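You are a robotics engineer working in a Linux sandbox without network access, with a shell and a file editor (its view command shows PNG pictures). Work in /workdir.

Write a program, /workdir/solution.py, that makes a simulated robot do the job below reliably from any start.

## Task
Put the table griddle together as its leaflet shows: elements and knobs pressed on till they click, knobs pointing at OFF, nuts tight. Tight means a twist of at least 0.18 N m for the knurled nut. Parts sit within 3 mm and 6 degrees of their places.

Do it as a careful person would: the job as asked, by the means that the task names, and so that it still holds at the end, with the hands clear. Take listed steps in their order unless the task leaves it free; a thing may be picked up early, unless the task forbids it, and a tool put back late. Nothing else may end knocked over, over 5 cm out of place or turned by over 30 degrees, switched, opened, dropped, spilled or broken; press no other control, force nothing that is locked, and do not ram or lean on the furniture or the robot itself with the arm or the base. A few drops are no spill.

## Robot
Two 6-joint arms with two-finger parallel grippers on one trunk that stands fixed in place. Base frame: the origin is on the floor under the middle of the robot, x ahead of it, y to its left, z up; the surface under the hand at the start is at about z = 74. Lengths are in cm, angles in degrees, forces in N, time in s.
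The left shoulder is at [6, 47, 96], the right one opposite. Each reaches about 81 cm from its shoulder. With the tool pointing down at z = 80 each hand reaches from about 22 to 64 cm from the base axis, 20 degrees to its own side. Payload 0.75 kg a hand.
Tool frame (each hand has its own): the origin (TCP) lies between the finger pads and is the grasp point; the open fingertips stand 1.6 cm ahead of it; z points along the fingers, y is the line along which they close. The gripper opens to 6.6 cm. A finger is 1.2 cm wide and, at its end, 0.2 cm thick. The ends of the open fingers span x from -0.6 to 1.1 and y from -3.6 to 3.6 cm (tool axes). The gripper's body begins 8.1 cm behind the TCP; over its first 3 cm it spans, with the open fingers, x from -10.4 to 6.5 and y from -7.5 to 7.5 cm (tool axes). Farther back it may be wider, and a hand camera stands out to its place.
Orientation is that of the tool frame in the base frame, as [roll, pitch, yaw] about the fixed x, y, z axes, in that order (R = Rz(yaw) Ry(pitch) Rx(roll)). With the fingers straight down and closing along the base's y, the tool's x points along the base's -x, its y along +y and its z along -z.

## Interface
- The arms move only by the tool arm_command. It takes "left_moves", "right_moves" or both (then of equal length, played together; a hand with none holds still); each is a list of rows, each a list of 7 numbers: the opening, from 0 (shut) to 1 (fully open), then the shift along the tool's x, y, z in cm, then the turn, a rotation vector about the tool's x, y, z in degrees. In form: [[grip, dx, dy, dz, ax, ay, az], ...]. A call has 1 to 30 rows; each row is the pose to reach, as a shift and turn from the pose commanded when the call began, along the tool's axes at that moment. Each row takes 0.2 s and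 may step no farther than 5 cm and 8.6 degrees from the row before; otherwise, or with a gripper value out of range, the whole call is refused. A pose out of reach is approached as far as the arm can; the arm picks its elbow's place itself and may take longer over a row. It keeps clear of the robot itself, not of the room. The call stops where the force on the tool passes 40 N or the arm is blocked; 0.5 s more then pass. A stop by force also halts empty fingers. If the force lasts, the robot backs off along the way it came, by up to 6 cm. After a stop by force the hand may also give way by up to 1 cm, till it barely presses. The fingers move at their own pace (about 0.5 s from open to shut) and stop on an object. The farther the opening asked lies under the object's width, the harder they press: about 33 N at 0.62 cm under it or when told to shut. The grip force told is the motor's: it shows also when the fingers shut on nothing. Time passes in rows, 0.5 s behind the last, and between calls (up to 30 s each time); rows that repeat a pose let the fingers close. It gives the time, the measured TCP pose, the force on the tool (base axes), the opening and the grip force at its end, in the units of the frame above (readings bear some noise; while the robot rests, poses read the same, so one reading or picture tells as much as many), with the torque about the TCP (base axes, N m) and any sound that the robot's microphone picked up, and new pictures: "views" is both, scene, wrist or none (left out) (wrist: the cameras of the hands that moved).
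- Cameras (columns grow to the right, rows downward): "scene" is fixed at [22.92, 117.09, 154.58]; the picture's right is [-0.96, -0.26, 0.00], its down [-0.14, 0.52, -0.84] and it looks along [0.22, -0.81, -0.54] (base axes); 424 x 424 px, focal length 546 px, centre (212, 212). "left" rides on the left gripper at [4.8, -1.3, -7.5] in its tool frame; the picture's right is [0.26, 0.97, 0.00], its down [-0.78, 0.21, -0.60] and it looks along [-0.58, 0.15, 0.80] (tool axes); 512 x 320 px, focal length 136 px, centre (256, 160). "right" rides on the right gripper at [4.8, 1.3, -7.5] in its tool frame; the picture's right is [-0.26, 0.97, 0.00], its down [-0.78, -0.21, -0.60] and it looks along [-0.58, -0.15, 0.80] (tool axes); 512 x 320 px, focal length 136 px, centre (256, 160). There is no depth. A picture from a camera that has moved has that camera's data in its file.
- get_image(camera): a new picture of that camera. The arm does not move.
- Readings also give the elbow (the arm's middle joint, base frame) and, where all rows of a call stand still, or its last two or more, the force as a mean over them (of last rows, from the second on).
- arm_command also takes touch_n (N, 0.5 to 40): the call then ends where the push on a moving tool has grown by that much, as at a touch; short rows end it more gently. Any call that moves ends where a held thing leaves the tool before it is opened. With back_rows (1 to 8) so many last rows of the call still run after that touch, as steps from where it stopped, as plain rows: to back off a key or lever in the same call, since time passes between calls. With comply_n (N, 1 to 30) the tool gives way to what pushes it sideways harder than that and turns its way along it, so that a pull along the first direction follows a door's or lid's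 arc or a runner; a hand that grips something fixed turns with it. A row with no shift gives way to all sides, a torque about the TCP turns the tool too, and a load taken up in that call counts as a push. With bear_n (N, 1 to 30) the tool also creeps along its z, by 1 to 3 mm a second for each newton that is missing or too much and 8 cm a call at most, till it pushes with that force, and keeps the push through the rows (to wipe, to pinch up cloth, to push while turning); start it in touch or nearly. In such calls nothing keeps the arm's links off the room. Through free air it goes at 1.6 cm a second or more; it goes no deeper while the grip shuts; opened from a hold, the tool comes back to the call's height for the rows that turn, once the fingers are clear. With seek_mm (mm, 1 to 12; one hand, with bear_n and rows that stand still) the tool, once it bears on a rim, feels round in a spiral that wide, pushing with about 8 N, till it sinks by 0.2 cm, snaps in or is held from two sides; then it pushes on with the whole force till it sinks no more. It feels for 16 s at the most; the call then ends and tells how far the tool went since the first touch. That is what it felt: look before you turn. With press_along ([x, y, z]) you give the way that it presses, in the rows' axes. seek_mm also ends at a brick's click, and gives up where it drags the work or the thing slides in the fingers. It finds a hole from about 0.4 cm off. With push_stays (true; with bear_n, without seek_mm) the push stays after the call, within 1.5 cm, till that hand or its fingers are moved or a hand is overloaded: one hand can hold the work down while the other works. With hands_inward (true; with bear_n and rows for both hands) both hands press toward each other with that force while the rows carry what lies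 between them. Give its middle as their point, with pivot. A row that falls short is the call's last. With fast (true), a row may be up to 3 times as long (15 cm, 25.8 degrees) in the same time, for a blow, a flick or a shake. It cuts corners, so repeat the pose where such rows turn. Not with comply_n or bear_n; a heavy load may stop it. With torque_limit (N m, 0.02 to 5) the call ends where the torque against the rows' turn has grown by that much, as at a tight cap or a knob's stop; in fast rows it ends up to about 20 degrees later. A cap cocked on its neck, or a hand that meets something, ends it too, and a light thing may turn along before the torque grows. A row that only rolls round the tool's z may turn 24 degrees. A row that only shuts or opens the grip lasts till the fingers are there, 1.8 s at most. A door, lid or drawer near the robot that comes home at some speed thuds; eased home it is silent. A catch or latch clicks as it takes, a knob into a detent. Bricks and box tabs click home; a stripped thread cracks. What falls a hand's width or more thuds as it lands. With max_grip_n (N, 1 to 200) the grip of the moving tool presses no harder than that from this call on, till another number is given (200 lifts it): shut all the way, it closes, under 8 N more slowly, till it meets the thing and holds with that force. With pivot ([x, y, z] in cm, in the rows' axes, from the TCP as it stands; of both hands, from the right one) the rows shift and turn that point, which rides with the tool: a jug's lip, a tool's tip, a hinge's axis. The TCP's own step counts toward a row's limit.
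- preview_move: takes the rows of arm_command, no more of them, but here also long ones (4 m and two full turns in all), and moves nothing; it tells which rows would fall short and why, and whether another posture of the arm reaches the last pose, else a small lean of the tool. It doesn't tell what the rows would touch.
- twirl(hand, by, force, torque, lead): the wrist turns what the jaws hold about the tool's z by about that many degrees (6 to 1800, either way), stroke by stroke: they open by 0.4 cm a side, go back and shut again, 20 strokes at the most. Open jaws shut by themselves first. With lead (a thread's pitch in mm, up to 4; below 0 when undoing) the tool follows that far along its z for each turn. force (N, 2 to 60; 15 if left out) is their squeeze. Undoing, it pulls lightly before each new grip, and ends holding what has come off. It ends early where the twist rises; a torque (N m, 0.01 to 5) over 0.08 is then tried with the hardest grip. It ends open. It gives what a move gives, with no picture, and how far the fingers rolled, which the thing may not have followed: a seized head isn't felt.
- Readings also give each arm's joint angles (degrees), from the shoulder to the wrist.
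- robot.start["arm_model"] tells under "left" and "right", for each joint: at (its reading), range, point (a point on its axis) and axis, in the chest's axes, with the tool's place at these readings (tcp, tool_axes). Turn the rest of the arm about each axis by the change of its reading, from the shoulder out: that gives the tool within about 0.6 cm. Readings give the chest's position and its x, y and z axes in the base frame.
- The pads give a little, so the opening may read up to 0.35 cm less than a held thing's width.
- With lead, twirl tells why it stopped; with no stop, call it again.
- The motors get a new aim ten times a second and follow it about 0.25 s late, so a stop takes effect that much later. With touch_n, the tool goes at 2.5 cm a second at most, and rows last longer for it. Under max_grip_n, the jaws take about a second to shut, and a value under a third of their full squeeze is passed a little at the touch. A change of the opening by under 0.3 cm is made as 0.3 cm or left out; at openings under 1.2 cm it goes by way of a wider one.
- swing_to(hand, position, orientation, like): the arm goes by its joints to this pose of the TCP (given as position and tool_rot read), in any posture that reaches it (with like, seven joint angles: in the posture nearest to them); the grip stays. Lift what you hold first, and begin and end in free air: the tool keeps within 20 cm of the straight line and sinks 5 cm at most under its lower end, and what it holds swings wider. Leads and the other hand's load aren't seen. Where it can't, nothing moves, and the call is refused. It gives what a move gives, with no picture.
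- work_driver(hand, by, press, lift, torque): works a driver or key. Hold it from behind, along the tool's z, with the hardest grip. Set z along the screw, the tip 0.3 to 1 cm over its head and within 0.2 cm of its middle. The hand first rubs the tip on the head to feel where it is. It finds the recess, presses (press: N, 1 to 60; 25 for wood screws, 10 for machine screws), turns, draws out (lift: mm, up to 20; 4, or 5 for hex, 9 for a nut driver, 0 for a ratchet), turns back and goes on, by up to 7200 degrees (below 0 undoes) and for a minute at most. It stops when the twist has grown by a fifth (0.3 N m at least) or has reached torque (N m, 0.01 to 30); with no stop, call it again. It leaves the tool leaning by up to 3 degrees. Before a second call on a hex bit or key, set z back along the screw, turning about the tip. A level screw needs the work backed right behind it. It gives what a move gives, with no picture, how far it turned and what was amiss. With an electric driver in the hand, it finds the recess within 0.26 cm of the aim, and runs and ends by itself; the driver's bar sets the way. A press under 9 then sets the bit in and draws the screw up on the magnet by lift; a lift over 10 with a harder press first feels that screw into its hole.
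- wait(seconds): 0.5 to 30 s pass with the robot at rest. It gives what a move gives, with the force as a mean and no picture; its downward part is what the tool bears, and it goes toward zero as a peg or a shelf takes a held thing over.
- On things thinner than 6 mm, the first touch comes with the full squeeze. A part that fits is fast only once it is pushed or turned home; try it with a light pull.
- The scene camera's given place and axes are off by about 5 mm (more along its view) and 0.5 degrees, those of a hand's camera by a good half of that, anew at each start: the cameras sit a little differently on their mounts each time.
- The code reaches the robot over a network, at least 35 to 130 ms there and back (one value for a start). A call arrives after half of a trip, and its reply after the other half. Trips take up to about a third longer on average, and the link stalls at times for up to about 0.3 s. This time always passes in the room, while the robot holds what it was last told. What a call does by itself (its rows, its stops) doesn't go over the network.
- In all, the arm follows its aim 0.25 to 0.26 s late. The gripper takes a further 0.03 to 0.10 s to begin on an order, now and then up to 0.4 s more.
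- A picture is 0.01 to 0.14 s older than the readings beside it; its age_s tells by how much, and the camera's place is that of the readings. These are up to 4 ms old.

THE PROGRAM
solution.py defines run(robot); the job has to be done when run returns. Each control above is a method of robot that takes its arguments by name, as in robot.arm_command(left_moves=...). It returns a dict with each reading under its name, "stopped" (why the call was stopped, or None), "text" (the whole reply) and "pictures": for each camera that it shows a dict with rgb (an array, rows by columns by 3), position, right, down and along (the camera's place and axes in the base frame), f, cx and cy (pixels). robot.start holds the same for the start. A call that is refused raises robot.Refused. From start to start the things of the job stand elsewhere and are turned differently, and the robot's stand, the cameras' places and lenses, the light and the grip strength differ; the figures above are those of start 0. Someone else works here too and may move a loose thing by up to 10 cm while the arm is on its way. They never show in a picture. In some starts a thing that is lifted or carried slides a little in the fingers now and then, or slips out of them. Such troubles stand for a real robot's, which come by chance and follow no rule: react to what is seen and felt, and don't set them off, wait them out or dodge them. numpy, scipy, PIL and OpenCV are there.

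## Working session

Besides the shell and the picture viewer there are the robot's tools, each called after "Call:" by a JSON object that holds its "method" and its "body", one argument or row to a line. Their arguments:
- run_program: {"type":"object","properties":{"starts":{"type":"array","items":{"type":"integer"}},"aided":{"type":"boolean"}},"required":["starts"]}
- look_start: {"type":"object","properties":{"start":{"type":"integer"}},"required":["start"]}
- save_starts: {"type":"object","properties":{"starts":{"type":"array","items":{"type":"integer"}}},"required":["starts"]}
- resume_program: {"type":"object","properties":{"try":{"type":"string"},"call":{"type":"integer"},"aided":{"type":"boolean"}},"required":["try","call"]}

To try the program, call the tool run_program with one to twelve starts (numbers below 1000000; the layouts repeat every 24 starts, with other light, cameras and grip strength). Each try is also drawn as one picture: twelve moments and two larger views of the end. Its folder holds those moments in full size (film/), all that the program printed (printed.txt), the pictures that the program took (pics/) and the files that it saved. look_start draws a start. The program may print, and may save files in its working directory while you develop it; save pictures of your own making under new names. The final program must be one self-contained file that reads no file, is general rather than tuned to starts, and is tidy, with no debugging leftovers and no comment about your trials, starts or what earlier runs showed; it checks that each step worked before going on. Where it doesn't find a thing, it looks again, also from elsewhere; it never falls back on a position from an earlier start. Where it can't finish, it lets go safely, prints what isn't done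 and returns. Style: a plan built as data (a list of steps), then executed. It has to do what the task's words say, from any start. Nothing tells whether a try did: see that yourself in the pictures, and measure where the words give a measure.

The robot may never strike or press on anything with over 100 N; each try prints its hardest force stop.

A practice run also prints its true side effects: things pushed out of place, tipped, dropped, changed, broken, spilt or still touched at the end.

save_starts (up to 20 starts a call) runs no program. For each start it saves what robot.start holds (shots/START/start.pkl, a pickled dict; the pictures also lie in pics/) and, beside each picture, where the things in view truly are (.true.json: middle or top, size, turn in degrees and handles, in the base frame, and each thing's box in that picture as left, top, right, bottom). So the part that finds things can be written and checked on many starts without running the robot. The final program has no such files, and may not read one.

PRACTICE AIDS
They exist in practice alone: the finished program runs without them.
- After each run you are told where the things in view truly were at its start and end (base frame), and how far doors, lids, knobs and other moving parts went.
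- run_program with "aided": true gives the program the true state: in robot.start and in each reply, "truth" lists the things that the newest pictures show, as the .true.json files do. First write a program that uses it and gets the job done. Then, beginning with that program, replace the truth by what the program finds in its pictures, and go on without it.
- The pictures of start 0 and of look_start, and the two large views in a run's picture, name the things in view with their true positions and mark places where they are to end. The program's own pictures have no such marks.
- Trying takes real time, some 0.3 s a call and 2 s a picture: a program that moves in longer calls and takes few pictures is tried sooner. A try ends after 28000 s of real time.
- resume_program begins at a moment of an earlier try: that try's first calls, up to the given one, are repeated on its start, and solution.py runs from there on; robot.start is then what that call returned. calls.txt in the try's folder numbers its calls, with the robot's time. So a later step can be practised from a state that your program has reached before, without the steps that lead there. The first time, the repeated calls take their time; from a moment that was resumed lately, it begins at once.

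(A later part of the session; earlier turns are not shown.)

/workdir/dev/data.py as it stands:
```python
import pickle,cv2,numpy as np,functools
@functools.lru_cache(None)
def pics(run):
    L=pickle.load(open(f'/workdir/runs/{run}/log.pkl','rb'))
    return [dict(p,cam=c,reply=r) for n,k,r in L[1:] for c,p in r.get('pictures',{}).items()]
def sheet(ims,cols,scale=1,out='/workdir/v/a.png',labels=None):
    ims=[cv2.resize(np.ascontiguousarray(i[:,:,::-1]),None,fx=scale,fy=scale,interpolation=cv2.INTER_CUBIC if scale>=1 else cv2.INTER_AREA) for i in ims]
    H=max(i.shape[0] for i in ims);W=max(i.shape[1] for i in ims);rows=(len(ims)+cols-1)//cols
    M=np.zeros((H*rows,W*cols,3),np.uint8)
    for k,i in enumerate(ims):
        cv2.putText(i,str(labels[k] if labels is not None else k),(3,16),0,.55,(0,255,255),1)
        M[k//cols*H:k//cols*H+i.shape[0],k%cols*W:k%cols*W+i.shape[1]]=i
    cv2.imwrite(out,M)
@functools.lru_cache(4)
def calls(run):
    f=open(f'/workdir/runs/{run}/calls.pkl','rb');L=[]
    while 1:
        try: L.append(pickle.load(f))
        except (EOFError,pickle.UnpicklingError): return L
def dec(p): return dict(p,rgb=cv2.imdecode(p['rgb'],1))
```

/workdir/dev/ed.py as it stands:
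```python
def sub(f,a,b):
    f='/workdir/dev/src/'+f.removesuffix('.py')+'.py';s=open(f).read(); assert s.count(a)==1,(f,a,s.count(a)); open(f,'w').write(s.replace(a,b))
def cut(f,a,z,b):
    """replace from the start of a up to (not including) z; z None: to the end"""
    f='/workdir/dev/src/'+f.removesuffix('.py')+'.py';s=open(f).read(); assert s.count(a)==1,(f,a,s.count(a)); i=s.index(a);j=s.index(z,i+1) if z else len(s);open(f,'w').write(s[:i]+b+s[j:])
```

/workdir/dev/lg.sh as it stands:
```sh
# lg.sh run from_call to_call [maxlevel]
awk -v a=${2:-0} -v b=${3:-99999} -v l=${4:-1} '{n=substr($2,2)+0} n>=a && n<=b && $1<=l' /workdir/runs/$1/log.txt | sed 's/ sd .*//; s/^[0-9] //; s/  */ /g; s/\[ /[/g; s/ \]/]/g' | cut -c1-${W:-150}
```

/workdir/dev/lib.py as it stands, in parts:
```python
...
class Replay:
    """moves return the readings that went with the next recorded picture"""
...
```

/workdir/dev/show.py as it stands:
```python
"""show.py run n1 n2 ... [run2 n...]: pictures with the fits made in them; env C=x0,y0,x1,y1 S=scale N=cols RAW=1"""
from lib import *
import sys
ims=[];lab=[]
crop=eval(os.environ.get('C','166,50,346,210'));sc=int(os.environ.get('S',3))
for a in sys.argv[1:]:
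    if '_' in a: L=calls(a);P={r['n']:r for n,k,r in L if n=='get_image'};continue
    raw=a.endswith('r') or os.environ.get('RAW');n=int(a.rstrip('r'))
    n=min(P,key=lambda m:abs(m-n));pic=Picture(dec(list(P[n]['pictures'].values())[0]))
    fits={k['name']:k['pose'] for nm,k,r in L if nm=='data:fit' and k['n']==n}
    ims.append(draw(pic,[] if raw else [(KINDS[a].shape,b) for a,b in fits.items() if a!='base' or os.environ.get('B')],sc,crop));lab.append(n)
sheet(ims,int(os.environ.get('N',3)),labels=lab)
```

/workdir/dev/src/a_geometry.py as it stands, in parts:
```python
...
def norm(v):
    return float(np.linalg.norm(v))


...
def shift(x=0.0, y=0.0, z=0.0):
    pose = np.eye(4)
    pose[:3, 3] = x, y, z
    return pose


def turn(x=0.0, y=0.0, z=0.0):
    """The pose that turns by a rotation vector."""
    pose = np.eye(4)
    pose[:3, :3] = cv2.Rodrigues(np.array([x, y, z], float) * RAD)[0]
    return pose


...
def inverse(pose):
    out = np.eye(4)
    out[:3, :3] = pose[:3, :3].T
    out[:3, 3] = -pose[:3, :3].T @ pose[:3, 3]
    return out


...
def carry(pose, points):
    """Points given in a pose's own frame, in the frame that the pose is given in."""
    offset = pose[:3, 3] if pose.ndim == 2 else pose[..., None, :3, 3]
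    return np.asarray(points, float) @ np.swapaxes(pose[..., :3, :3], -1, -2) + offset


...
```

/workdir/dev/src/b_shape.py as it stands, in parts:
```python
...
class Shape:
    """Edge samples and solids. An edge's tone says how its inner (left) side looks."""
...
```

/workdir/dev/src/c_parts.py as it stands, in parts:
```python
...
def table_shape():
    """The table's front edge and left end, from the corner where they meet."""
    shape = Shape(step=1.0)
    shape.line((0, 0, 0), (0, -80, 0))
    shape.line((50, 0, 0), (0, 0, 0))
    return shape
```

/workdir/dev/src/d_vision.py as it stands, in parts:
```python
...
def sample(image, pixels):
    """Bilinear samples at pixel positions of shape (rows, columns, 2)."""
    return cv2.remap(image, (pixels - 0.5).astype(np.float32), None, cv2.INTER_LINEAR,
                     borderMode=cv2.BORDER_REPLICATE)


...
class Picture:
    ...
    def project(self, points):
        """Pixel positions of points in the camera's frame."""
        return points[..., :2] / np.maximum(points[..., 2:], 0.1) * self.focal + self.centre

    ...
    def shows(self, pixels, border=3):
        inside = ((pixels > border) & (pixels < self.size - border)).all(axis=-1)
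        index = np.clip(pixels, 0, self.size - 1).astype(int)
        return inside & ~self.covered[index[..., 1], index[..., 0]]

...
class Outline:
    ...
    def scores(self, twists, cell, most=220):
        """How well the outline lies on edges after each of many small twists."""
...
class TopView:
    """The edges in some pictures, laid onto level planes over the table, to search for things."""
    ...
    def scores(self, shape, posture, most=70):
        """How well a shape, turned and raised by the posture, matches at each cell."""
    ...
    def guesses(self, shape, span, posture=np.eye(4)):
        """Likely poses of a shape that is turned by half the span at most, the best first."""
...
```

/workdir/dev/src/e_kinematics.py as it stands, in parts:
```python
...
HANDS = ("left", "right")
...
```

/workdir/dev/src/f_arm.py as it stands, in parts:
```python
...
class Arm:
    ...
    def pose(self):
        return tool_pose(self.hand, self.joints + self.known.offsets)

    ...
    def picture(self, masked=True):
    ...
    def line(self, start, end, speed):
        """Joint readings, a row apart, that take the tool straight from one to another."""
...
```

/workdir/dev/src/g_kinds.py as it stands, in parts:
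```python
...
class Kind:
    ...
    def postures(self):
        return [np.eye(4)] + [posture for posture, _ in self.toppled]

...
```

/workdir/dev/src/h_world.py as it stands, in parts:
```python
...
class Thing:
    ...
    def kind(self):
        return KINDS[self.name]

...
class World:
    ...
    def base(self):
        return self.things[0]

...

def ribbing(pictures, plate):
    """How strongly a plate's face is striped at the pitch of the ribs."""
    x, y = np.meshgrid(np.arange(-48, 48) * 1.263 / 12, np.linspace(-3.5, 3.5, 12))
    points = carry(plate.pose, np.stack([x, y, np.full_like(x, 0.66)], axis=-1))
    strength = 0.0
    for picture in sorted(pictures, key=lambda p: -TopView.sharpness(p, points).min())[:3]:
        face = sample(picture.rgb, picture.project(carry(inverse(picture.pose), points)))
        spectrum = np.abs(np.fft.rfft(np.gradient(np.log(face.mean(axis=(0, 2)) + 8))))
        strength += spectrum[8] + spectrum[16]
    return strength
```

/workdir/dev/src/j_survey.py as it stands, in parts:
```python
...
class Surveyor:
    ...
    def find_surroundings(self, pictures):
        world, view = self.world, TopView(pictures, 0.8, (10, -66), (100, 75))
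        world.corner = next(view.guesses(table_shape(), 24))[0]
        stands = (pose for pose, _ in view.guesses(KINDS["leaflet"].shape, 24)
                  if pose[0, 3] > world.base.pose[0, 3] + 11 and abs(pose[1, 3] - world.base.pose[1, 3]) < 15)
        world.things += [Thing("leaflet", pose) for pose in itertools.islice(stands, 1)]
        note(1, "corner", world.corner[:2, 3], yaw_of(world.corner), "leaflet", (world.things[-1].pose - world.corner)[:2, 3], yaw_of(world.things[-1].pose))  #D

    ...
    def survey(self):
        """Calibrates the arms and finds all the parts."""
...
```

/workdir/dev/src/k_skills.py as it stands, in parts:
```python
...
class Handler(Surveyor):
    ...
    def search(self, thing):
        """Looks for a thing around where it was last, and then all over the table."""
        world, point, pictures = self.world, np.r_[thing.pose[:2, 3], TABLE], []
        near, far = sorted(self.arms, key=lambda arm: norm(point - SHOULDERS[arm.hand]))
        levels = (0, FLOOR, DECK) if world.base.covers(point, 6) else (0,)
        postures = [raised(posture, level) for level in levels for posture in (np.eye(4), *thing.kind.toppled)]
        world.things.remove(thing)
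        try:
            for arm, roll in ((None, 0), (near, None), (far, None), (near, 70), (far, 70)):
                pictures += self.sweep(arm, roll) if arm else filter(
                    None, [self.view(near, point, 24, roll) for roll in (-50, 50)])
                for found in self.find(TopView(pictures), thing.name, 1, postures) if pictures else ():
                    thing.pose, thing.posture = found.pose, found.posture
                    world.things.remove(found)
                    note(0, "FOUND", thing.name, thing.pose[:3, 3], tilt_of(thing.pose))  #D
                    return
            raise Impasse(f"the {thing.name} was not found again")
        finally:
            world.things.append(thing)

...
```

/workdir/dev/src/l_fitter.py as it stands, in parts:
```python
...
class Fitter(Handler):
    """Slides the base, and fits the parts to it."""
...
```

```bash
cd /workdir/dev; for r in 027_start46 027_start47; do W=160 sh lg.sh $r 0 9999 1 | awk '/step 13/{p=1} p' | grep -v "SAID twirl" | sed 's/SAID arm_command//' | awk '/something lies/{n++} n<2' | head -75; echo; done
```

```text
[436 750s] == step 13 cpu 53.41
[436 750s] choose 0.01 [(inf, None), (0.0, 'left')]
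[436 750s] pick knurled nut left [54.44 39.36 74.] lean 0.0 skew 0 [-9.83 43.38 83.01 3.5 52.44 -7.67]
[444 767s] gripped 2.44 of 2.54 [-0.11 0.01 0.01 0.01 -0.37 -0.17]
[451 781s] peck 0 offset [0. 0.] at [-0.07 -0.03 0.68 -0.08 0.21 0.17] sunk 0.42 of 0.33
[461 801s] spin [-0.07 -0.16 -0.22] 2.44 154.5 0.5
[465 813s] spin [-0.15 -0.13 -0.26] 2.46 154.53 0.47
[469 824s] spin [-0.09 -0.14 -0.29] 2.46 153.96 1.04
[473 835s] spin [-0.11 -0.18 -0.27] 2.46 154.06 0.94
[477 846s] spin [-0.12 -0.12 -0.29] 2.46 154.42 0.58
[481 858s] spin [-0.09 -0.12 -0.3] 2.46 154.59 0.41
[485 870s] spin [-0.16 -0.11 -0.28] 2.46 154.58 0.42
[489 882s]  stopped in row 19 (left hand): the torque grew by the amount asked; the commanded pose is now the measured one []
[489 882s] spin [-0.14 -0.18 -0.32] 2.46 124.69 -0.01
[498 906s] twirl [-0.01 -0.01 -0.17] 3.83 90.0 None
[508 923s]  stopped in row 6 (left hand): the torque grew by the amount asked; the commanded pose is now the measured one []
[508 923s] spin [0.13 -0.06 -0.14] 2.49 -82.99 -0.08
[517 952s] twirl [-0.07 -0.1 -0.21] 3.94 7.0 the twist at the wrist rose to the torque asked for
[522 957s] CHECK knurled nut seated 0.87 astray 0.88 share 0.87 [-0.02 -0.07 0.18] [0.36 -0.89 0.29] True
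[522 957s] == step 14 cpu 54.92
[522 957s] choose 0.0 [(inf, None), (8.5, 'left')]
[522 957s] pick knurled nut left [71.3 32.69 74.] lean 30.0 skew 0 [-11.84 60.54 53.21 -4.05 35.63 15.19]
[530 974s] gripped 2.49 of 2.54 [0.09 0.16 -0.05 -0.41 0.48 -0.06]
[532 976s] set down knurled nut [39.62 -7.8 79.8] -37.98
[536 987s] landed [-0.05 -0.22 0.17]
[541 992s] choose 0.0 [(0.0, 'right')]
[541 992s] pick knurled nut right [39.58 -7.97 79.8] lean 0.0 skew 0 [49.9 41.81 73.07 -0.21 62.95 6.55]
[548 1008s] gripped 2.42 of 2.54 [-0.12 -0.08 -0.02 0.13 -0.25 0.31]
[555 1020s] peck 0 offset [0. 0.] at [0.03 -0.02 0.61 -0.19 0.03 0.19] sunk 0.49 of 0.33
[565 1042s] spin [-0.11 -0.29 -0.33] 2.46 154.54 0.46
[569 1053s] spin [-0.03 -0.16 -0.37] 2.44 153.98 1.02
[573 1065s] spin [-0.04 -0.15 -0.36] 2.46 154.19 0.81
[577 1077s] spin [-0.05 -0.18 -0.37] 2.46 154.12 0.88
[581 1088s] spin [-0.01 -0.1 -0.35] 2.46 154.62 0.38
[592 1120s] spin [-0.02 -0.1 -0.29] 2.46 154.23 0.77
[596 1131s] spin [-0.01 -0.12 -0.35] 2.46 154.45 0.55
[600 1140s]  stopped in row 6 (right hand): the torque grew by the amount asked; the commanded pose is now the measured one []
[600 1140s] spin [-0.04 0.12 -0.34] 2.46 -76.07 -0.01
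[609 1169s] twirl [0. -0.13 -0.16] 3.92 27.0 the twist at the wrist rose to the torque asked for
[614 1174s] CHECK knurled nut seated 0.86 astray 0.88 share 0.87 [0.02 -0.08 0.17] [-0.91 0.31 -0.] True
[614 1174s] == step 15 cpu 57.32
[614 1174s] choose 0.12 [(0.8, 'right'), (0.5, 'right')]
[614 1174s] pick short guard right [48.59 -41.26 74.6] lean 12.0 skew 0 [9.19 23.32 110.23 -3.64 32.48 12.04]
[621 1186s] gripped 0.2 of 0.27 [0.06 -0.01 -0.04 0.01 0.09 -0.07]
[628 1200s] SLID False 0.63 0.8 1.17 [0.02 0.01 0.05 -1.94 -0.74 0.41]
[629 1204s] peck 0 offset [0. 0.] at [0.28 0.08 1.47 0.4 -0.53 0.07] sunk -0.07 of 0.45
[630 1207s] peck 1 offset [-0.04 0.04] at [0.26 0.16 1.29 0.67 -0.43 0.04] sunk 0.11 of 0.45
[631 1210s] peck 2 offset [0.01 -0.08] at [0.07 0.1 1.33 0.54 -0.37 0.11] sunk 0.07 of 0.45
[632 1214s] peck 3 offset [0.06 0.07] at [0.02 0.12 1.25 0.48 -0.19 0.01] sunk 0.15 of 0.45
[633 1217s] peck 4 offset [-0.11 -0.02] at [-0.02 0.01 1.42 0.5 -0.62 -0.31] sunk -0.02 of 0.45
[635 1220s] SLID True 0.71 0.8 2.01 [-0.13 0.08 -0.3 -3.01 -2.15 0.65]
[636 1223s] peck 5 offset [0.1 -0.06] at [0.03 -0.13 1.73 0.47 -0.58 -0.15] sunk -0.33 of 0.45
[637 1227s] peck 6 offset [-0.03 0.13] at [-0.14 0.28 1.68 0.81 -0.36 -0.17] sunk -0.28 of 0.45
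[638 1230s] peck 7 offset [-0.07 -0.13] at [-0.01 -0.2 1.61 0.32 -0.41 0.03] sunk -0.21 of 0.45
[639 1234s] peck 8 offset [0.14 0.05] at [0.17 0.08 1.67 0.48 -0.56 0.05] sunk -0.27 of 0.45
[640 1237s] peck 9 offset [-0.15 0.06] at [-0.07 0.04 1.65 0.5 -0.36 -0.23] sunk -0.25 of 0.45
[643 1243s] peck 10 offset [0.07 -0.15] at [0.07 -0.1 1.68 0.56 -0.63 -0.39] sunk -0.28 of 0.45
[644 1247s] peck 11 offset [0.05 0.17] at [0.05 -0.01 1.62 0.28 -0.39 -0.12] sunk -0.22 of 0.45
[645 1250s] peck 12 offset [-0.16 -0.09] at [-0.03 -0.16 1.67 0.43 -0.57 -0.41] sunk -0.27 of 0.45
[646 1254s] peck 13 offset [0.19 -0.04] at [0.22 0.05 1.57 0.57 -0.6 0.02] sunk -0.17 of 0.45
[647 1257s] peck 14 offset [-0.12 0.17] at [-0.1 0.01 1.6 0.32 -0.49 0.08] sunk -0.2 of 0.45
[650 1263s] peck 15 offset [-0.03 -0.21] at [-0.06 -0.1 1.65 0.7 -0.63 -0.36] sunk -0.25 of 0.45
[651 1267s] peck 16 offset [0.17 0.14] at [0.08 0.25 1.65 0.8 -0.57 0.07] sunk -0.25 of 0.45
[652 1270s] peck 17 offset [-0.22 0.01] at [-0.25 0.1 1.64 0.73 -0.4 -0.14] sunk -0.24 of 0.45
[653 1274s] peck 18 offset [0.16 -0.16] at [0.21 -0.06 1.65 0.83 -0.35 -0.12] sunk -0.25 of 0.45
[654 1277s] peck 19 offset [-0.01 0.24] at [-0.17 0.21 1.64 0.67 -0.19 0.06] sunk -0.24 of 0.45
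[654 1277s] TROUBLE the short guard did not go in
[656 1280s] set down short guard [49.11 -41.5 74.62] -0.76
[660 1292s] landed [1.07 0.07 1.62]
[660 1292s] TROUBLE something lies under the short guard
[662 1295s] set down short guard [49.11 -41.5 74.62] -0.76
[665 1300s] landed [1.19 0.17 1.61]

[507 924s] == step 13 cpu 60.26
[507 924s] choose 0.0 [(inf, None), (0.0, 'left')]
[507 924s] pick knurled nut left [54.82 38.57 74.] lean 0.0 skew 0 [-9.36 44.56 81.06 0.17 57. -9.38]
[514 938s] gripped 2.48 of 2.54 [0.01 0.11 -0.11 -0.19 -0.08 -0.08]
[521 952s] peck 0 offset [0. 0.] at [-0.01 -0.02 0.55 0.14 0.12 0.09] sunk 0.55 of 0.33
[531 973s] spin [-0.13 -0.01 -0.23] 2.48 154.3 0.7
[541 1000s] spin [-0.04 -0.05 -0.16] 2.44 154.58 0.42
[545 1010s] spin [-0.01 -0.07 -0.21] 2.44 154.46 0.54
[549 1020s] spin [0.02 -0.05 -0.22] 2.48 154.72 0.28
[553 1031s] spin [-0.02 -0.04 -0.19] 2.44 154.52 0.48
[557 1042s] spin [0.01 -0.08 -0.23] 2.44 154.29 0.71
[561 1052s] spin [0.03 -0.06 -0.2] 2.48 154.46 0.54
[565 1060s]  stopped in row 8 (left hand): the torque grew by the amount asked; the commanded pose is now the measured one []
[565 1060s] spin [-0.08 -0.07 -0.23] 2.48 -54.99 -0.01
[574 1088s] twirl [-0.07 -0.03 -0.2] 3.83 10.0 the twist at the wrist rose to the torque asked for
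[579 1093s] CHECK knurled nut seated 0.83 astray 0.86 share 0.87 [-0.03 -0.09 0.22] [-0.64 -0.45 1.19] True
[579 1093s] == step 14 cpu 62.04
[579 1093s] choose 0.03 [(inf, None), (6.8, 'left')]
[579 1093s] pick knurled nut left [62.49 21.93 74.] lean 18.0 skew 0 [-23.97 56.38 58.71 2.02 49.6 -5.04]
[588 1112s] gripped 2.48 of 2.54 [0.02 -0.13 -0.07 0.19 0.06 0.24]
[590 1114s] set down knurled nut [36.47 -4.49 79.8] -57.39
[593 1123s] landed [0.08 -0.02 -0.17]
[598 1128s] choose 0.03 [(0.1, 'right')]
[598 1128s] pick knurled nut right [36.5 -4.5 79.8] lean 0.0 skew 0 [54.18 43.22 70.59 1.4 66.6 -9.5]
[606 1147s] gripped 2.41 of 2.54 [0.11 0.13 -0.06 -0.4 0.15 0.03]
[613 1159s] peck 0 offset [0. 0.] at [0.45 -0.09 1.06 0.07 -0.46 0.01] sunk 0.04 of 0.33
[614 1162s] peck 1 offset [-0.04 0.04] at [-0.03 0.01 0.53 -0.25 0.12 0.02] sunk 0.57 of 0.33
[625 1186s] spin [-0.04 0.01 -0.31] 2.44 154.48 0.52
[629 1197s] spin [-0.09 -0.07 -0.42] 2.48 154.43 0.57
[639 1223s] spin [-0.06 0.02 -0.27] 2.44 154.75 0.25
[643 1233s] spin [-0.03 0.02 -0.33] 2.44 154.48 0.52
[647 1243s] spin [-0.05 -0. -0.38] 2.48 154.56 0.44
[658 1273s] spin [-0.06 -0.04 -0.3] 2.48 154.48 0.52
[662 1284s] spin [-0.05 0.02 -0.38] 2.44 154.29 0.71
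[666 1292s]  stopped in row 7 (right hand): the torque grew by the amount asked; the commanded pose is now the measured one []
[666 1292s] spin [-0.02 -0.16 -0.4] 2.48 -56.9 0.02
[676 1324s] twirl [-0.09 -0.33 -0.26] 3.83 11.0 the twist at the wrist rose to the torque asked for
[681 1330s] CHECK knurled nut seated 0.75 astray 0.77 share 0.87 [0.09 0.01 0.19] [-0.31 0.12 0.54] True
[681 1330s] == step 15 cpu 64.52
[681 1330s] choose 0.08 [(2.4, 'right'), (2.7, 'right')]
[681 1330s] pick short guard right [38.42 -40.56 74.6] lean 24.0 skew 0 [9.55 33.13 95.78 3.21 75.45 1.63]
[688 1342s] gripped 0.2 of 0.27 [0.08 -0.02 -0.05 0.1 -0.23 0.17]
[696 1360s] peck 0 offset [0. 0.] at [0.36 0.12 1.48 0.28 -0.43 0.15] sunk -0.08 of 0.45
[697 1363s] peck 1 offset [-0.04 0.04] at [-0.1 -0.26 0.4 -0.76 0.17 0.11] sunk 1.0 of 0.45
[698 1366s] peck 2 offset [0.01 -0.08] at [0. -0.16 0.68 -0.43 -0.07 -0.06] sunk 0.72 of 0.45
[698 1366s] sink 0 [0. -0.16 0.68 -0.43 -0.07 -0.06] drop 0 [0.9 -0.2 2.2]
[699 1368s] sink 2 [-0. -0.05 0.04 -0.43 -0.06 0.16] drop 0 [-1.3 -0.7 5.5]
[704 1374s] CHECK short guard seated 0.83 astray 0.9 share 0.69 [-0.13 0.12 -0.16] [-3.63 -1.21 0.13] True
[704 1374s] == step 16 cpu 65.86
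[704 1374s] choose 0.02 [(0.0, 'right')]
[704 1374s] pick short guard right [53.76 -39.1 74.6] lean 0.0 skew 0 [9.21 37.35 83.78 1.4 59.27 2.12]
[710 1389s] gripped 0.2 of 0.27 [-0.05 -0.04 -0.19 -0.06 -0.23 0.14]
[717 1403s] peck 0 offset [0. 0.] at [0.12 0.1 1.43 0.27 -0.31 0.23] sunk -0.03 of 0.45
[718 1406s] peck 1 offset [-0.04 0.04] at [-0.02 -0.07 1.43 0.03 -0.16 0.14] sunk -0.03 of 0.45
[719 1410s] peck 2 offset [0.01 -0.08] at [0.24 0.03 1.42 0.31 -0.5 0.24] sunk -0.02 of 0.45
[720 1413s] peck 3 offset [0.06 0.07] at [0.06 0.01 1.43 -0.04 -0.29 -0.16] sunk -0.03 of 0.45
[721 1416s] peck 4 offset [-0.11 -0.02] at [-0.07 -0.08 1.43 0.06 -0.26 0.14] sunk -0.03 of 0.45
[724 1423s] peck 5 offset [0.1 -0.06] at [-0.09 -0.12 0.53 -0.21 0.27 0.13] sunk 0.87 of 0.45
[724 1423s] sink 0 [-0.09 -0.12 0.53 -0.21 0.27 0.13] drop 0 [-0.9 -0.4 2.7]
[725 1424s] sink 2 [-0.06 -0.08 0.08 -0.23 0.37 0.14] drop 0 [0.5 0.8 4.8]
[730 1429s] CHECK short guard seated 0.79 astray 0.8 share 0.69 [-0.05 -0.05 0.21] [-0.34 0.54 -0.29] True
[730 1429s] == step 17 cpu 67.32
[730 1429s] choose 0.65 [(0.7, 'right')]
[730 1429s] pick long guard right [45.79 -36.65 74.6] lean 12.0 skew 0 [15.44 20.6 115.31 -2.53 32.74 11.46]
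[736 1439s] gripped 0.23 of 0.27 [0.07 -0.01 -0.02 -0.26 -0.02 0.27]
[743 1454s] peck 0 offset [0. 0.] at [-0.07 -0.07 0.74 -0.37 0.19 0.16] sunk 0.66 of 0.45
[743 1454s] sink 0 [-0.07 -0.07 0.74 -0.37 0.19 0.16] drop 0 [-1.7 -2. 2.1]
[744 1455s] sink 2 [0.01 0.02 0.62 -0.22 0.02 0.02] drop 0 [-3.6 -4.2 9.1]
[746 1460s] sink 3.5 [-0.1 0.01 0.59 -0.34 0.09 -0.05] drop 0 [1.7 2. 12.]
[748 1464s] sink 5 [-0.18 -0.07 0.57 -0.7 0.31 0.19] drop 0 [0.6 0. 9.2]
[750 1469s] TROUBLE the long guard sticks above its seat
[752 1472s] set down long guard [46.12 -36.92 74.61] 5.88
[755 1482s] landed [1.05 0.13 1.47]
[755 1482s] TROUBLE something lies under the long guard
[757 1485s] set down long guard [46.12 -36.92 74.61] 5.88
```

```bash
cd /workdir/dev; cat > t4.py <<'EOF'
from lib import *
import sys
note=lambda *a:None
class Stop(Exception): pass
def ln(a,b):
    s=Shape(step=1.0);s.line(a,b);return s
def fs(self,pictures):
    view=TopView(pictures, 0.8, (10, -66), (100, 75))
    bx,by=self.world.base.pose[:2,3]
    def peaks(p,ax): return sorted([(round(float(p[i]),2),round(float(ax[i]),1)) for i in range(1,len(p)-1) if p[i]>=p[i-1] and p[i]>p[i+1]])[::-1][:4]
    s=np.max([view.scores(ln((0,35,0),(0,-35,0)),turn(z=y)) for y in range(-6,7)],axis=0)
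    j=int((by+66)/.8);p=s[:,j];xs=view.grid[:,0,0];F=peaks(p[xs<bx-8],xs)
    s=np.max([view.scores(ln((22,0,0),(-22,0,0)),turn(z=y)) for y in range(-6,7,2)],axis=0)
    i=int((bx-10)/.8);p=s[i];ys=view.grid[0,:,1];m=ys>by+15
    print(run,round(bx),round(by),F,peaks(p[m],ys[m]));raise Stop
Surveyor.find_surroundings=fs
import lib; lib.note=note
for run in sys.argv[1:]:
    try: Fitter(Replay(run)).survey()
    except Stop: pass
EOF
(timeout 280 python t4.py 027_start44 027_start45 027_start46 027_start47 026_start44 > /tmp/o1 2>&1 &  timeout 280 python t4.py 025_start26 025_start40 025_start42 025_start43 026_start45 > /tmp/o2 2>&1; wait); cat /tmp/o1 /tmp/o2 | cut -c1-220; python - <<'EOF'
import cv2,numpy as np
ims=[cv2.resize(cv2.imread(f'/workdir/shots/{i}/pics/000_scene.png'),(200,200),interpolation=cv2.INTER_AREA) for i in range(24)]
cv2.imwrite('/workdir/v/b.png',np.vstack([np.hstack(ims[i:i+6]) for i in range(0,24,6)]))
EOF
```

```text
027_start44 56 -6 [(0.49, 28.4), (0.49, 22.8), (0.33, 46.0), (0.25, 36.4)] [(0.55, 38.8), (0.38, 15.6), (0.36, 29.2), (0.29, 66.8)]
027_start45 53 1 [(0.39, 27.6), (0.38, 21.2), (0.28, 29.2), (0.27, 43.6)] [(0.54, 44.4), (0.35, 20.4), (0.33, 33.2), (0.28, 71.6)]
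027_start46 52 0 [(0.41, 22.0), (0.3, 41.2), (0.22, 29.2), (0.21, 26.8)] [(0.54, 43.6), (0.33, 72.4), (0.28, 21.2), (0.23, 34.0)]
027_start47 54 -2 [(0.43, 22.8), (0.29, 44.4), (0.17, 30.0), (0.16, 36.4)] [(0.44, 44.4), (0.24, 31.6), (0.22, 71.6), (0.22, 34.0)]
026_start44 56 -6 [(0.48, 28.4), (0.4, 22.8), (0.33, 46.0), (0.28, 25.2)] [(0.53, 38.8), (0.37, 15.6), (0.35, 29.2), (0.3, 66.8)]
025_start26 52 0 [(0.47, 22.0), (0.3, 42.8), (0.26, 30.0), (0.19, 26.8)] [(0.46, 44.4), (0.27, 34.8), (0.27, 22.0), (0.24, 73.2)]
025_start40 55 -5 [(0.43, 28.4), (0.31, 45.2), (0.26, 30.0), (0.23, 23.6)] [(0.52, 39.6), (0.34, 71.6), (0.28, 29.2), (0.27, 16.4)]
025_start42 56 1 [(0.45, 28.4), (0.33, 22.0), (0.26, 46.0), (0.22, 37.2)] [(0.38, 45.2), (0.31, 72.4), (0.26, 21.2), (0.24, 34.0)]
025_start43 57 6 [(0.4, 27.6), (0.31, 46.8), (0.31, 24.4), (0.27, 22.0)] [(0.52, 50.0), (0.24, 39.6), (0.23, 27.6), (0.22, 24.4)]
026_start45 53 1 [(0.39, 27.6), (0.36, 21.2), (0.3, 29.2), (0.26, 43.6)] [(0.54, 44.4), (0.35, 20.4), (0.33, 33.2), (0.28, 71.6)]
```

View /workdir/v/b.png

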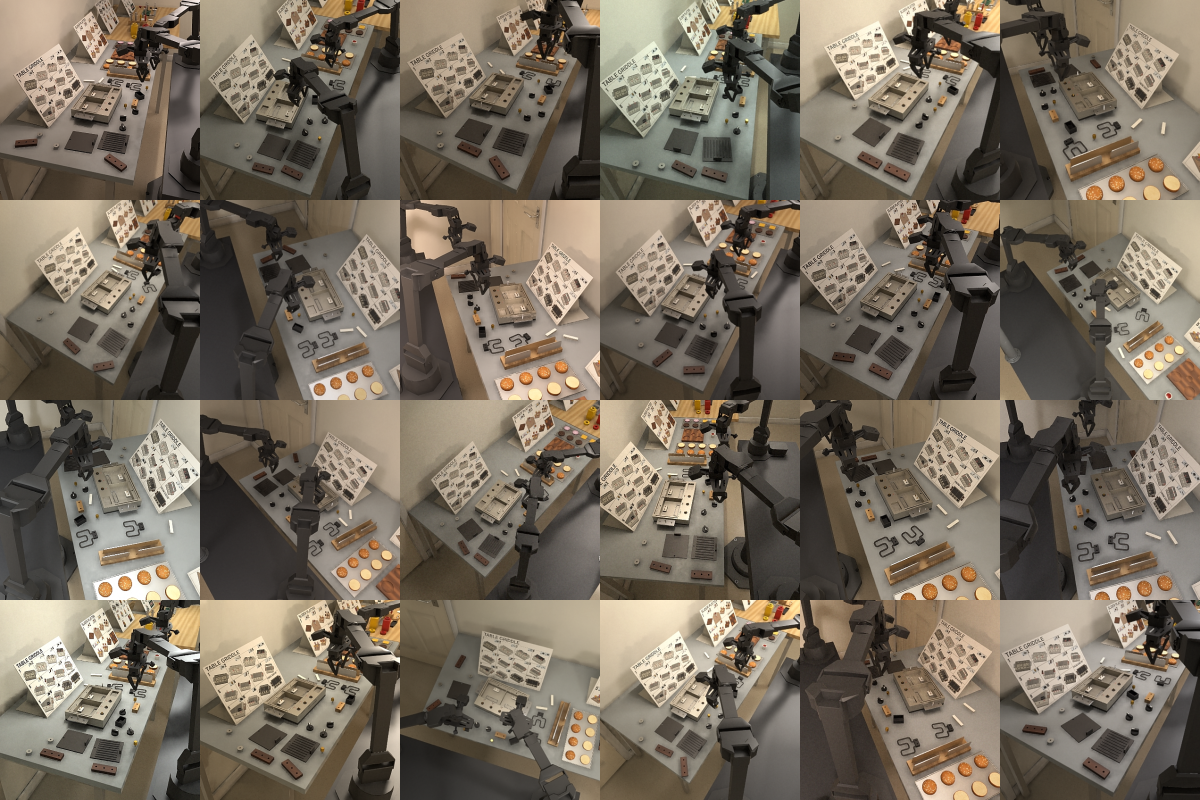

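```bash
cd /workdir/dev; sed -n '/^class Picture/,/^class Outline/p' src/d_vision.py | head -90; grep -n "^def sample" -A8 src/*.py | head -12; grep -n "^def tint" -A18 src/d_vision.py
```

```text
class Picture:
    """A camera picture, with its camera's pose as read and maps of its edges."""

    def __init__(self, data):
        self.rgb = restored(np.asarray(data["rgb"], np.float32))
        self.focal, self.centre = float(data["f"]), np.array([data["cx"], data["cy"]], float)
        self.size = np.array(self.rgb.shape[1::-1])
        self.pose = shift(*data["position"])
        axes = np.array([data["right"], data["down"], data["along"]]).T
        self.pose[:3, :3] = Rotation.from_matrix(axes).as_matrix()
        self.covered = np.zeros(self.rgb.shape[:2], bool)
        self.maps = {}

    def project(self, points):
        """Pixel positions of points in the camera's frame."""
        return points[..., :2] / np.maximum(points[..., 2:], 0.1) * self.focal + self.centre

    def rays(self, pixels):
        plane = (np.asarray(pixels, float) - self.centre) / self.focal
        return np.concatenate([plane, np.ones_like(plane[..., :1])], axis=-1)

    def shows(self, pixels, border=3):
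        inside = ((pixels > border) & (pixels < self.size - border)).all(axis=-1)
        index = np.clip(pixels, 0, self.size - 1).astype(int)
        return inside & ~self.covered[index[..., 1], index[..., 0]]

    def thin_edges(self):
        """Rows, columns, strengths (0 to 1) and gradient directions of the edge pixels."""
        if "thin" not in self.maps:
            smooth = cv2.GaussianBlur(self.rgb, (0, 0), 0.6)
            dx, dy = (cv2.Sobel(smooth, cv2.CV_32F, *order).astype(np.int16)
                      for order in ((1, 0), (0, 1)))
            rows, cols = np.nonzero((cv2.Canny(dx, dy, 14, 20, L2gradient=True) > 0)
                                    & ~self.covered)
            dx, dy = dx[rows, cols] / 8, dy[rows, cols] / 8
            pick = np.arange(len(rows)), np.argmax(dx * dx + dy * dy, axis=1)
            size = np.hypot(dx[pick], dy[pick]) - 1.2
            self.maps["thin"] = rows, cols, size / (size + EDGE_LEVEL), np.arctan2(dy, dx)[pick]
        return self.maps["thin"]

    def forget(self):
        """Frees the memory that the edge maps take."""
        self.maps = {key: value for key, value in self.maps.items() if key == "thin"}

    def edge_map(self, cell):
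        """Edge strength by direction, first signed and then unsigned, in square cells."""
        if cell not in self.maps:
            rows, cols, strength, angle = self.thin_edges()
            width, height = -(-self.size // cell)
            nearest = np.round(angle / (2 * np.pi) * DIRECTIONS).astype(int)
            stack = np.zeros((DIRECTIONS * 3 // 2, height, width), np.float32)
            for way in (nearest - 1, nearest, nearest + 1):
                match = np.cos(angle - way * 2 * np.pi / DIRECTIONS) ** 8
                np.add.at(stack, (way % DIRECTIONS, rows // cell, cols // cell),
                          strength * match * 2.5 / cell)
            for way in range(DIRECTIONS):
                stack[way] = np.minimum(cv2.GaussianBlur(stack[way], (5, 5), 1.0), 0.9)
            half = DIRECTIONS // 2
            stack[DIRECTIONS:] = np.maximum(stack[:half], stack[half:DIRECTIONS])
            stack = (stack * 255).astype(np.uint8)
            unknown = self.covered[::cell, ::cell].copy()
            unknown[[0, -1]] = unknown[:, [0, -1]] = True
            stack[:, unknown] = 50
            self.maps[cell] = stack
        return self.maps[cell]


class Outline:
src/d_vision.py:9:def sample(image, pixels):
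src/d_vision.py-10-    """Bilinear samples at pixel positions of shape (rows, columns, 2)."""
src/d_vision.py-11-    return cv2.remap(image, (pixels - 0.5).astype(np.float32), None, cv2.INTER_LINEAR,
src/d_vision.py-12-                     borderMode=cv2.BORDER_REPLICATE)
src/d_vision.py-13-
src/d_vision.py-14-
src/d_vision.py-15-def restored(rgb):
src/d_vision.py-16-    """A picture brought to a standard brightness and, as far as it goes, sharpness."""
src/d_vision.py-17-    grey = rgb.mean(axis=2)
229:def tint(picture, shape, pose):
230-    """How much brighter, redder and less blue a thing is than what lies around it."""
231-    if shape.cylinders:
232-        x, y, radius, z0, z1 = shape.cylinders[0]
233-        low, high = np.array([x - radius, y - radius, z0]), np.array([x + radius, y + radius, z1])
234-    else:
235-        low, high = shape.boxes[0]
236-    parts = np.array(list(itertools.product((0.3, 0.43, 0.57, 0.7), (0.3, 0.5, 0.7), (0.9,))))
237-    inner = picture.project(carry(pose, low + parts * (high - low)))
238-    outer = cv2.convexHull(picture.project(carry(pose, shape.samples[:, :3])).astype(np.float32))[:, 0]
239-    outer = outer + 5 * unit(outer - inner.mean(axis=0))
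240-    colours = [np.median(sample(picture.rgb, pixels[None, picture.shows(pixels)])[0], axis=0)
241-               if picture.shows(pixels).any() else np.zeros(3) for pixels in (inner, outer)]
242-    red, green, blue = np.log((colours[0] + 8) / (colours[1] + 8))
243-    return np.array([green, red - green, green - blue])
244-
245-
246-class TopView:
247-    """The edges in some pictures, laid onto level planes over the table, to search for things."""
```

```bash
cd /workdir/dev; cat > e1.py <<'EOF'
from ed import *
sub('d_vision','''    def thin_edges(self):''','''    def hues(self, points):
        """How much more red than blue it is at those of some points that it shows from nearby."""
        ahead = carry(inverse(self.pose), points)
        pixels = self.project(ahead)
        red, _, blue = np.log(sample(self.rgb, pixels[None])[0].clip(0) + 8).T
        return (red - blue)[self.shows(pixels) & (np.linalg.norm(ahead, axis=1) < 45)]

    def thin_edges(self):''')
sub('h_world','''def ribbing(''','''def table_share(pictures, corner, base):
    """How much of the strip inside a corner's edges has the hue of the table around the base."""
    strip = carry(corner @ shift(2, -2), table_shape().samples[:, :3])
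    around = carry(base.pose, [turn(z=angle)[:3, 0] * (23, 16, 0) for angle in range(0, 360, 5)])
    alike = []
    for hand in HANDS:
        inside, table = (np.concatenate([picture.hues(points) for picture in pictures if picture.hand == hand])
                         for points in (strip, around))
        alike += list(np.abs(inside - np.median(table)) < 0.15)
    return np.mean(alike)


def ribbing(''')
sub('j_survey','''        world.corner = next(view.guesses(table_shape(), 24))[0]
''','''        world.corner = max(itertools.islice(view.guesses(table_shape(), 24), 8),
                           key=lambda guess: guess[1] * table_share(pictures, guess[0], world.base))[0]
''')
sub('k_skills','for posture in (np.eye(4), *thing.kind.toppled)]','for posture in thing.kind.postures()]')
EOF
python e1.py; cat > t4.py <<'EOF'
from lib import *
import sys
note=lambda *a:None
class Stop(Exception): pass
def fs(self,pictures):
    view=TopView(pictures, 0.8, (10, -66), (100, 75))
    G=list(itertools.islice(view.guesses(table_shape(),24),8))
    G=sorted([(round(float(s*table_share(pictures,p,self.world.base)),2),*p[:2,3].round(1).tolist(),round(float(s),2)) for p,s in G])[::-1]
    print(run,G[:6]);raise Stop
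Surveyor.find_surroundings=fs
import lib; lib.note=note
for run in sys.argv[1:]:
    try: Fitter(Replay(run)).survey()
    except Stop: pass
EOF
(timeout 280 python t4.py 027_start44 027_start45 027_start46 027_start47 026_start44 > /tmp/o1 2>&1 &  timeout 280 python t4.py 025_start26 025_start40 025_start42 025_start43 026_start45 > /tmp/o2 2>&1; wait); cat /tmp/o1 /tmp/o2 | cut -c1-220
```

```text
027_start44 [(0.49, 28.4, 38.8, 0.51), (0.39, 28.4, 15.6, 0.43), (0.38, 28.4, 28.4, 0.4), (0.31, 22.8, 38.8, 0.52), (0.26, 28.4, 10.0, 0.33), (0.25, 22.8, 29.2, 0.36)]
027_start45 [(0.44, 27.6, 44.4, 0.45), (0.34, 27.6, 34.0, 0.34), (0.32, 27.6, 20.4, 0.36), (0.25, 21.2, 44.4, 0.44), (0.24, 21.2, 33.2, 0.36), (0.23, 20.4, 20.4, 0.36)]
027_start46 [(0.43, 22.0, 43.6, 0.45), (0.31, 22.8, 22.0, 0.36), (0.28, 39.6, 43.6, 0.31), (0.28, 36.4, 43.6, 0.29), (0.28, 22.8, 34.8, 0.3), (0.25, 22.0, 14.8, 0.34)]
027_start47 [(0.42, 23.6, 44.4, 0.43), (0.37, 22.8, 20.4, 0.4), (0.36, 22.8, 34.0, 0.37), (0.31, 22.8, 15.6, 0.39), (0.31, 22.8, 11.6, 0.4), (0.3, 23.6, 74.8, 0.34)]
026_start44 [(0.48, 28.4, 38.8, 0.5), (0.38, 28.4, 28.4, 0.39), (0.38, 28.4, 15.6, 0.42), (0.3, 28.4, 21.2, 0.31), (0.27, 22.8, 38.8, 0.47), (0.25, 28.4, 9.2, 0.33)]
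025_start26 [(0.44, 22.0, 44.4, 0.45), (0.37, 22.8, 74.0, 0.43), (0.37, 22.0, 35.6, 0.37), (0.36, 21.2, 21.2, 0.39), (0.34, 22.0, 26.8, 0.34), (0.28, 22.8, 70.8, 0.41)]
025_start40 [(0.46, 27.6, 39.6, 0.46), (0.35, 27.6, 28.4, 0.35), (0.33, 27.6, 32.4, 0.33), (0.31, 27.6, 15.6, 0.34), (0.29, 44.4, 39.6, 0.35), (0.27, 27.6, 71.6, 0.31)]
025_start42 [(0.41, 28.4, 45.2, 0.41), (0.34, 28.4, 34.0, 0.35), (0.31, 28.4, 21.2, 0.34), (0.25, 28.4, 72.4, 0.32), (0.24, 28.4, 15.6, 0.31), (0.2, 21.2, 44.4, 0.33)]
025_start43 [(0.44, 27.6, 50.0, 0.45), (0.33, 27.6, 38.8, 0.34), (0.31, 27.6, 26.8, 0.33), (0.28, 47.6, 50.0, 0.31), (0.28, 28.4, 13.2, 0.31), (0.27, 28.4, 19.6, 0.32)]
026_start45 [(0.44, 27.6, 44.4, 0.45), (0.33, 26.8, 33.2, 0.34), (0.32, 27.6, 20.4, 0.36), (0.29, 43.6, 44.4, 0.33), (0.23, 21.2, 44.4, 0.42), (0.22, 21.2, 33.2, 0.34)]
```

```bash
cd /workdir/dev; B=1 C=0,0,512,260 S=1 N=2 python show.py 027_start46 628r 635r 027_start47 742r 736r; cp ../v/a.png ../v/b.png;  B=1 C=0,0,512,230 S=2 N=1 python show.py 027_start46 635 027_start47 742; W=200 sh lg.sh 027_start46 614 636 2 | grep measure;  W=200 sh lg.sh 027_start47 730 745 2 | grep measure; grep -n "def guard_shape" -A12 src/c_parts.py; grep -n "GROOVE" src/c_parts.py
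```

```text
[614 1174s] measure base q 0.86 share 0.29 surprise 0.37 [0.11 -0.06 0.06 -0.13 0.09 -0.4]
[617 1178s] measure short guard q 0.85 share 0.6 surprise 1.09 [0.49 -0.28 0.08 0.16 -0.02 -0.]
[619 1181s] measure short guard q 0.8 share 0.59 surprise 0.67 [0.04 0.03 0.02 0.21 -0.05 0.08]
[623 1188s] measure short guard q 0.78 share 0.38 surprise 0.86 [0.07 0.02 0.02 0.44 -0.69 -0.23]
[626 1197s] measure short guard q 0.84 share 0.38 surprise 4.07 [-0.05 0.29 0.03 2.88 0.57 -0.34]
[626 1197s] measure base q 0.82 share 0.2 surprise 0.34 [-0.06 0.05 0.03 0.05 -0.03 -0.1]
[628 1200s] measure short guard q 0.63 share 0.38 surprise 1.96 [0.03 0.14 0.01 1.34 -0.32 0.03]
[628 1200s] measure base q 0.83 share 0.17 surprise 0.38 [-0. 0.01 0.04 -0.03 0.01 0.]
[635 1220s] measure short guard q 0.8 share 0.39 surprise 2.01 [0.27 0.48 0.35 3.98 -2.21 0.34]
[635 1220s] measure base q 0.84 share 0.16 surprise 0.88 [0.01 -0. 0.1 -0.1 0.05 -0.]
[730 1429s] measure base q 0.75 share 0.06 surprise 0.39 [0.03 -0.07 -0.07 -0.08 -0.29 0.28]
[732 1432s] measure long guard q 0.68 share 0.52 surprise 0.98 [0.28 -0.28 0.12 0.13 -0.05 0.17]
[734 1435s] measure long guard q 0.62 share 0.51 surprise 0.66 [0.03 0. 0.01 0.19 -0.16 0.08]
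[738 1441s] measure long guard q 0.73 share 0.25 surprise 1.65 [0.1 0.07 0.03 0.99 -1.04 -0.04]
[740 1447s] measure long guard q 0.63 share 0.25 surprise 0.34 [-0.03 -0.01 -0.02 -0.06 0.29 -0.04]
[740 1447s] measure base q 0.77 share 0.14 surprise 1.03 [0.09 0.01 0. -0.21 -0.19 -0.17]
[742 1450s] measure long guard q 0.6 share 0.25 surprise 0.97 [-0.03 0.08 -0.02 0.54 0.3 0.15]
[742 1450s] measure base q 0.78 share 0.09 surprise 1.51 [0.03 0.07 0.02 -0.23 -0.51 0.21]
102:def guard_shape(half):
103-    shape = Shape(step=0.3)
104-    shape.solid(-half, half, -0.13, 0.13, 0, 6.2)
105-    for side in (-1, 1):
106-        ends = np.array([(side * (half - 0.8), side * 0.135, 6.2),
107-                         (side * (0.8 - half), side * 0.135, 6.2)])
108-        shape.line(*ends, BRIGHT)
109-        shape.line(*(ends * (1, 1, 0)))
110-        for x in (-half, half):
111-            shape.line((x, side * 0.135, 0.3), (x, side * 0.135, 5.4))
112-    return shape
113-
114-
6:DECK, LEDGE, WELL, BRACKET, GROOVE, SOCKET, FLOOR = 5.8, 5.2, 5.1, 4.4, 4.4, 3.4, 2.25
```

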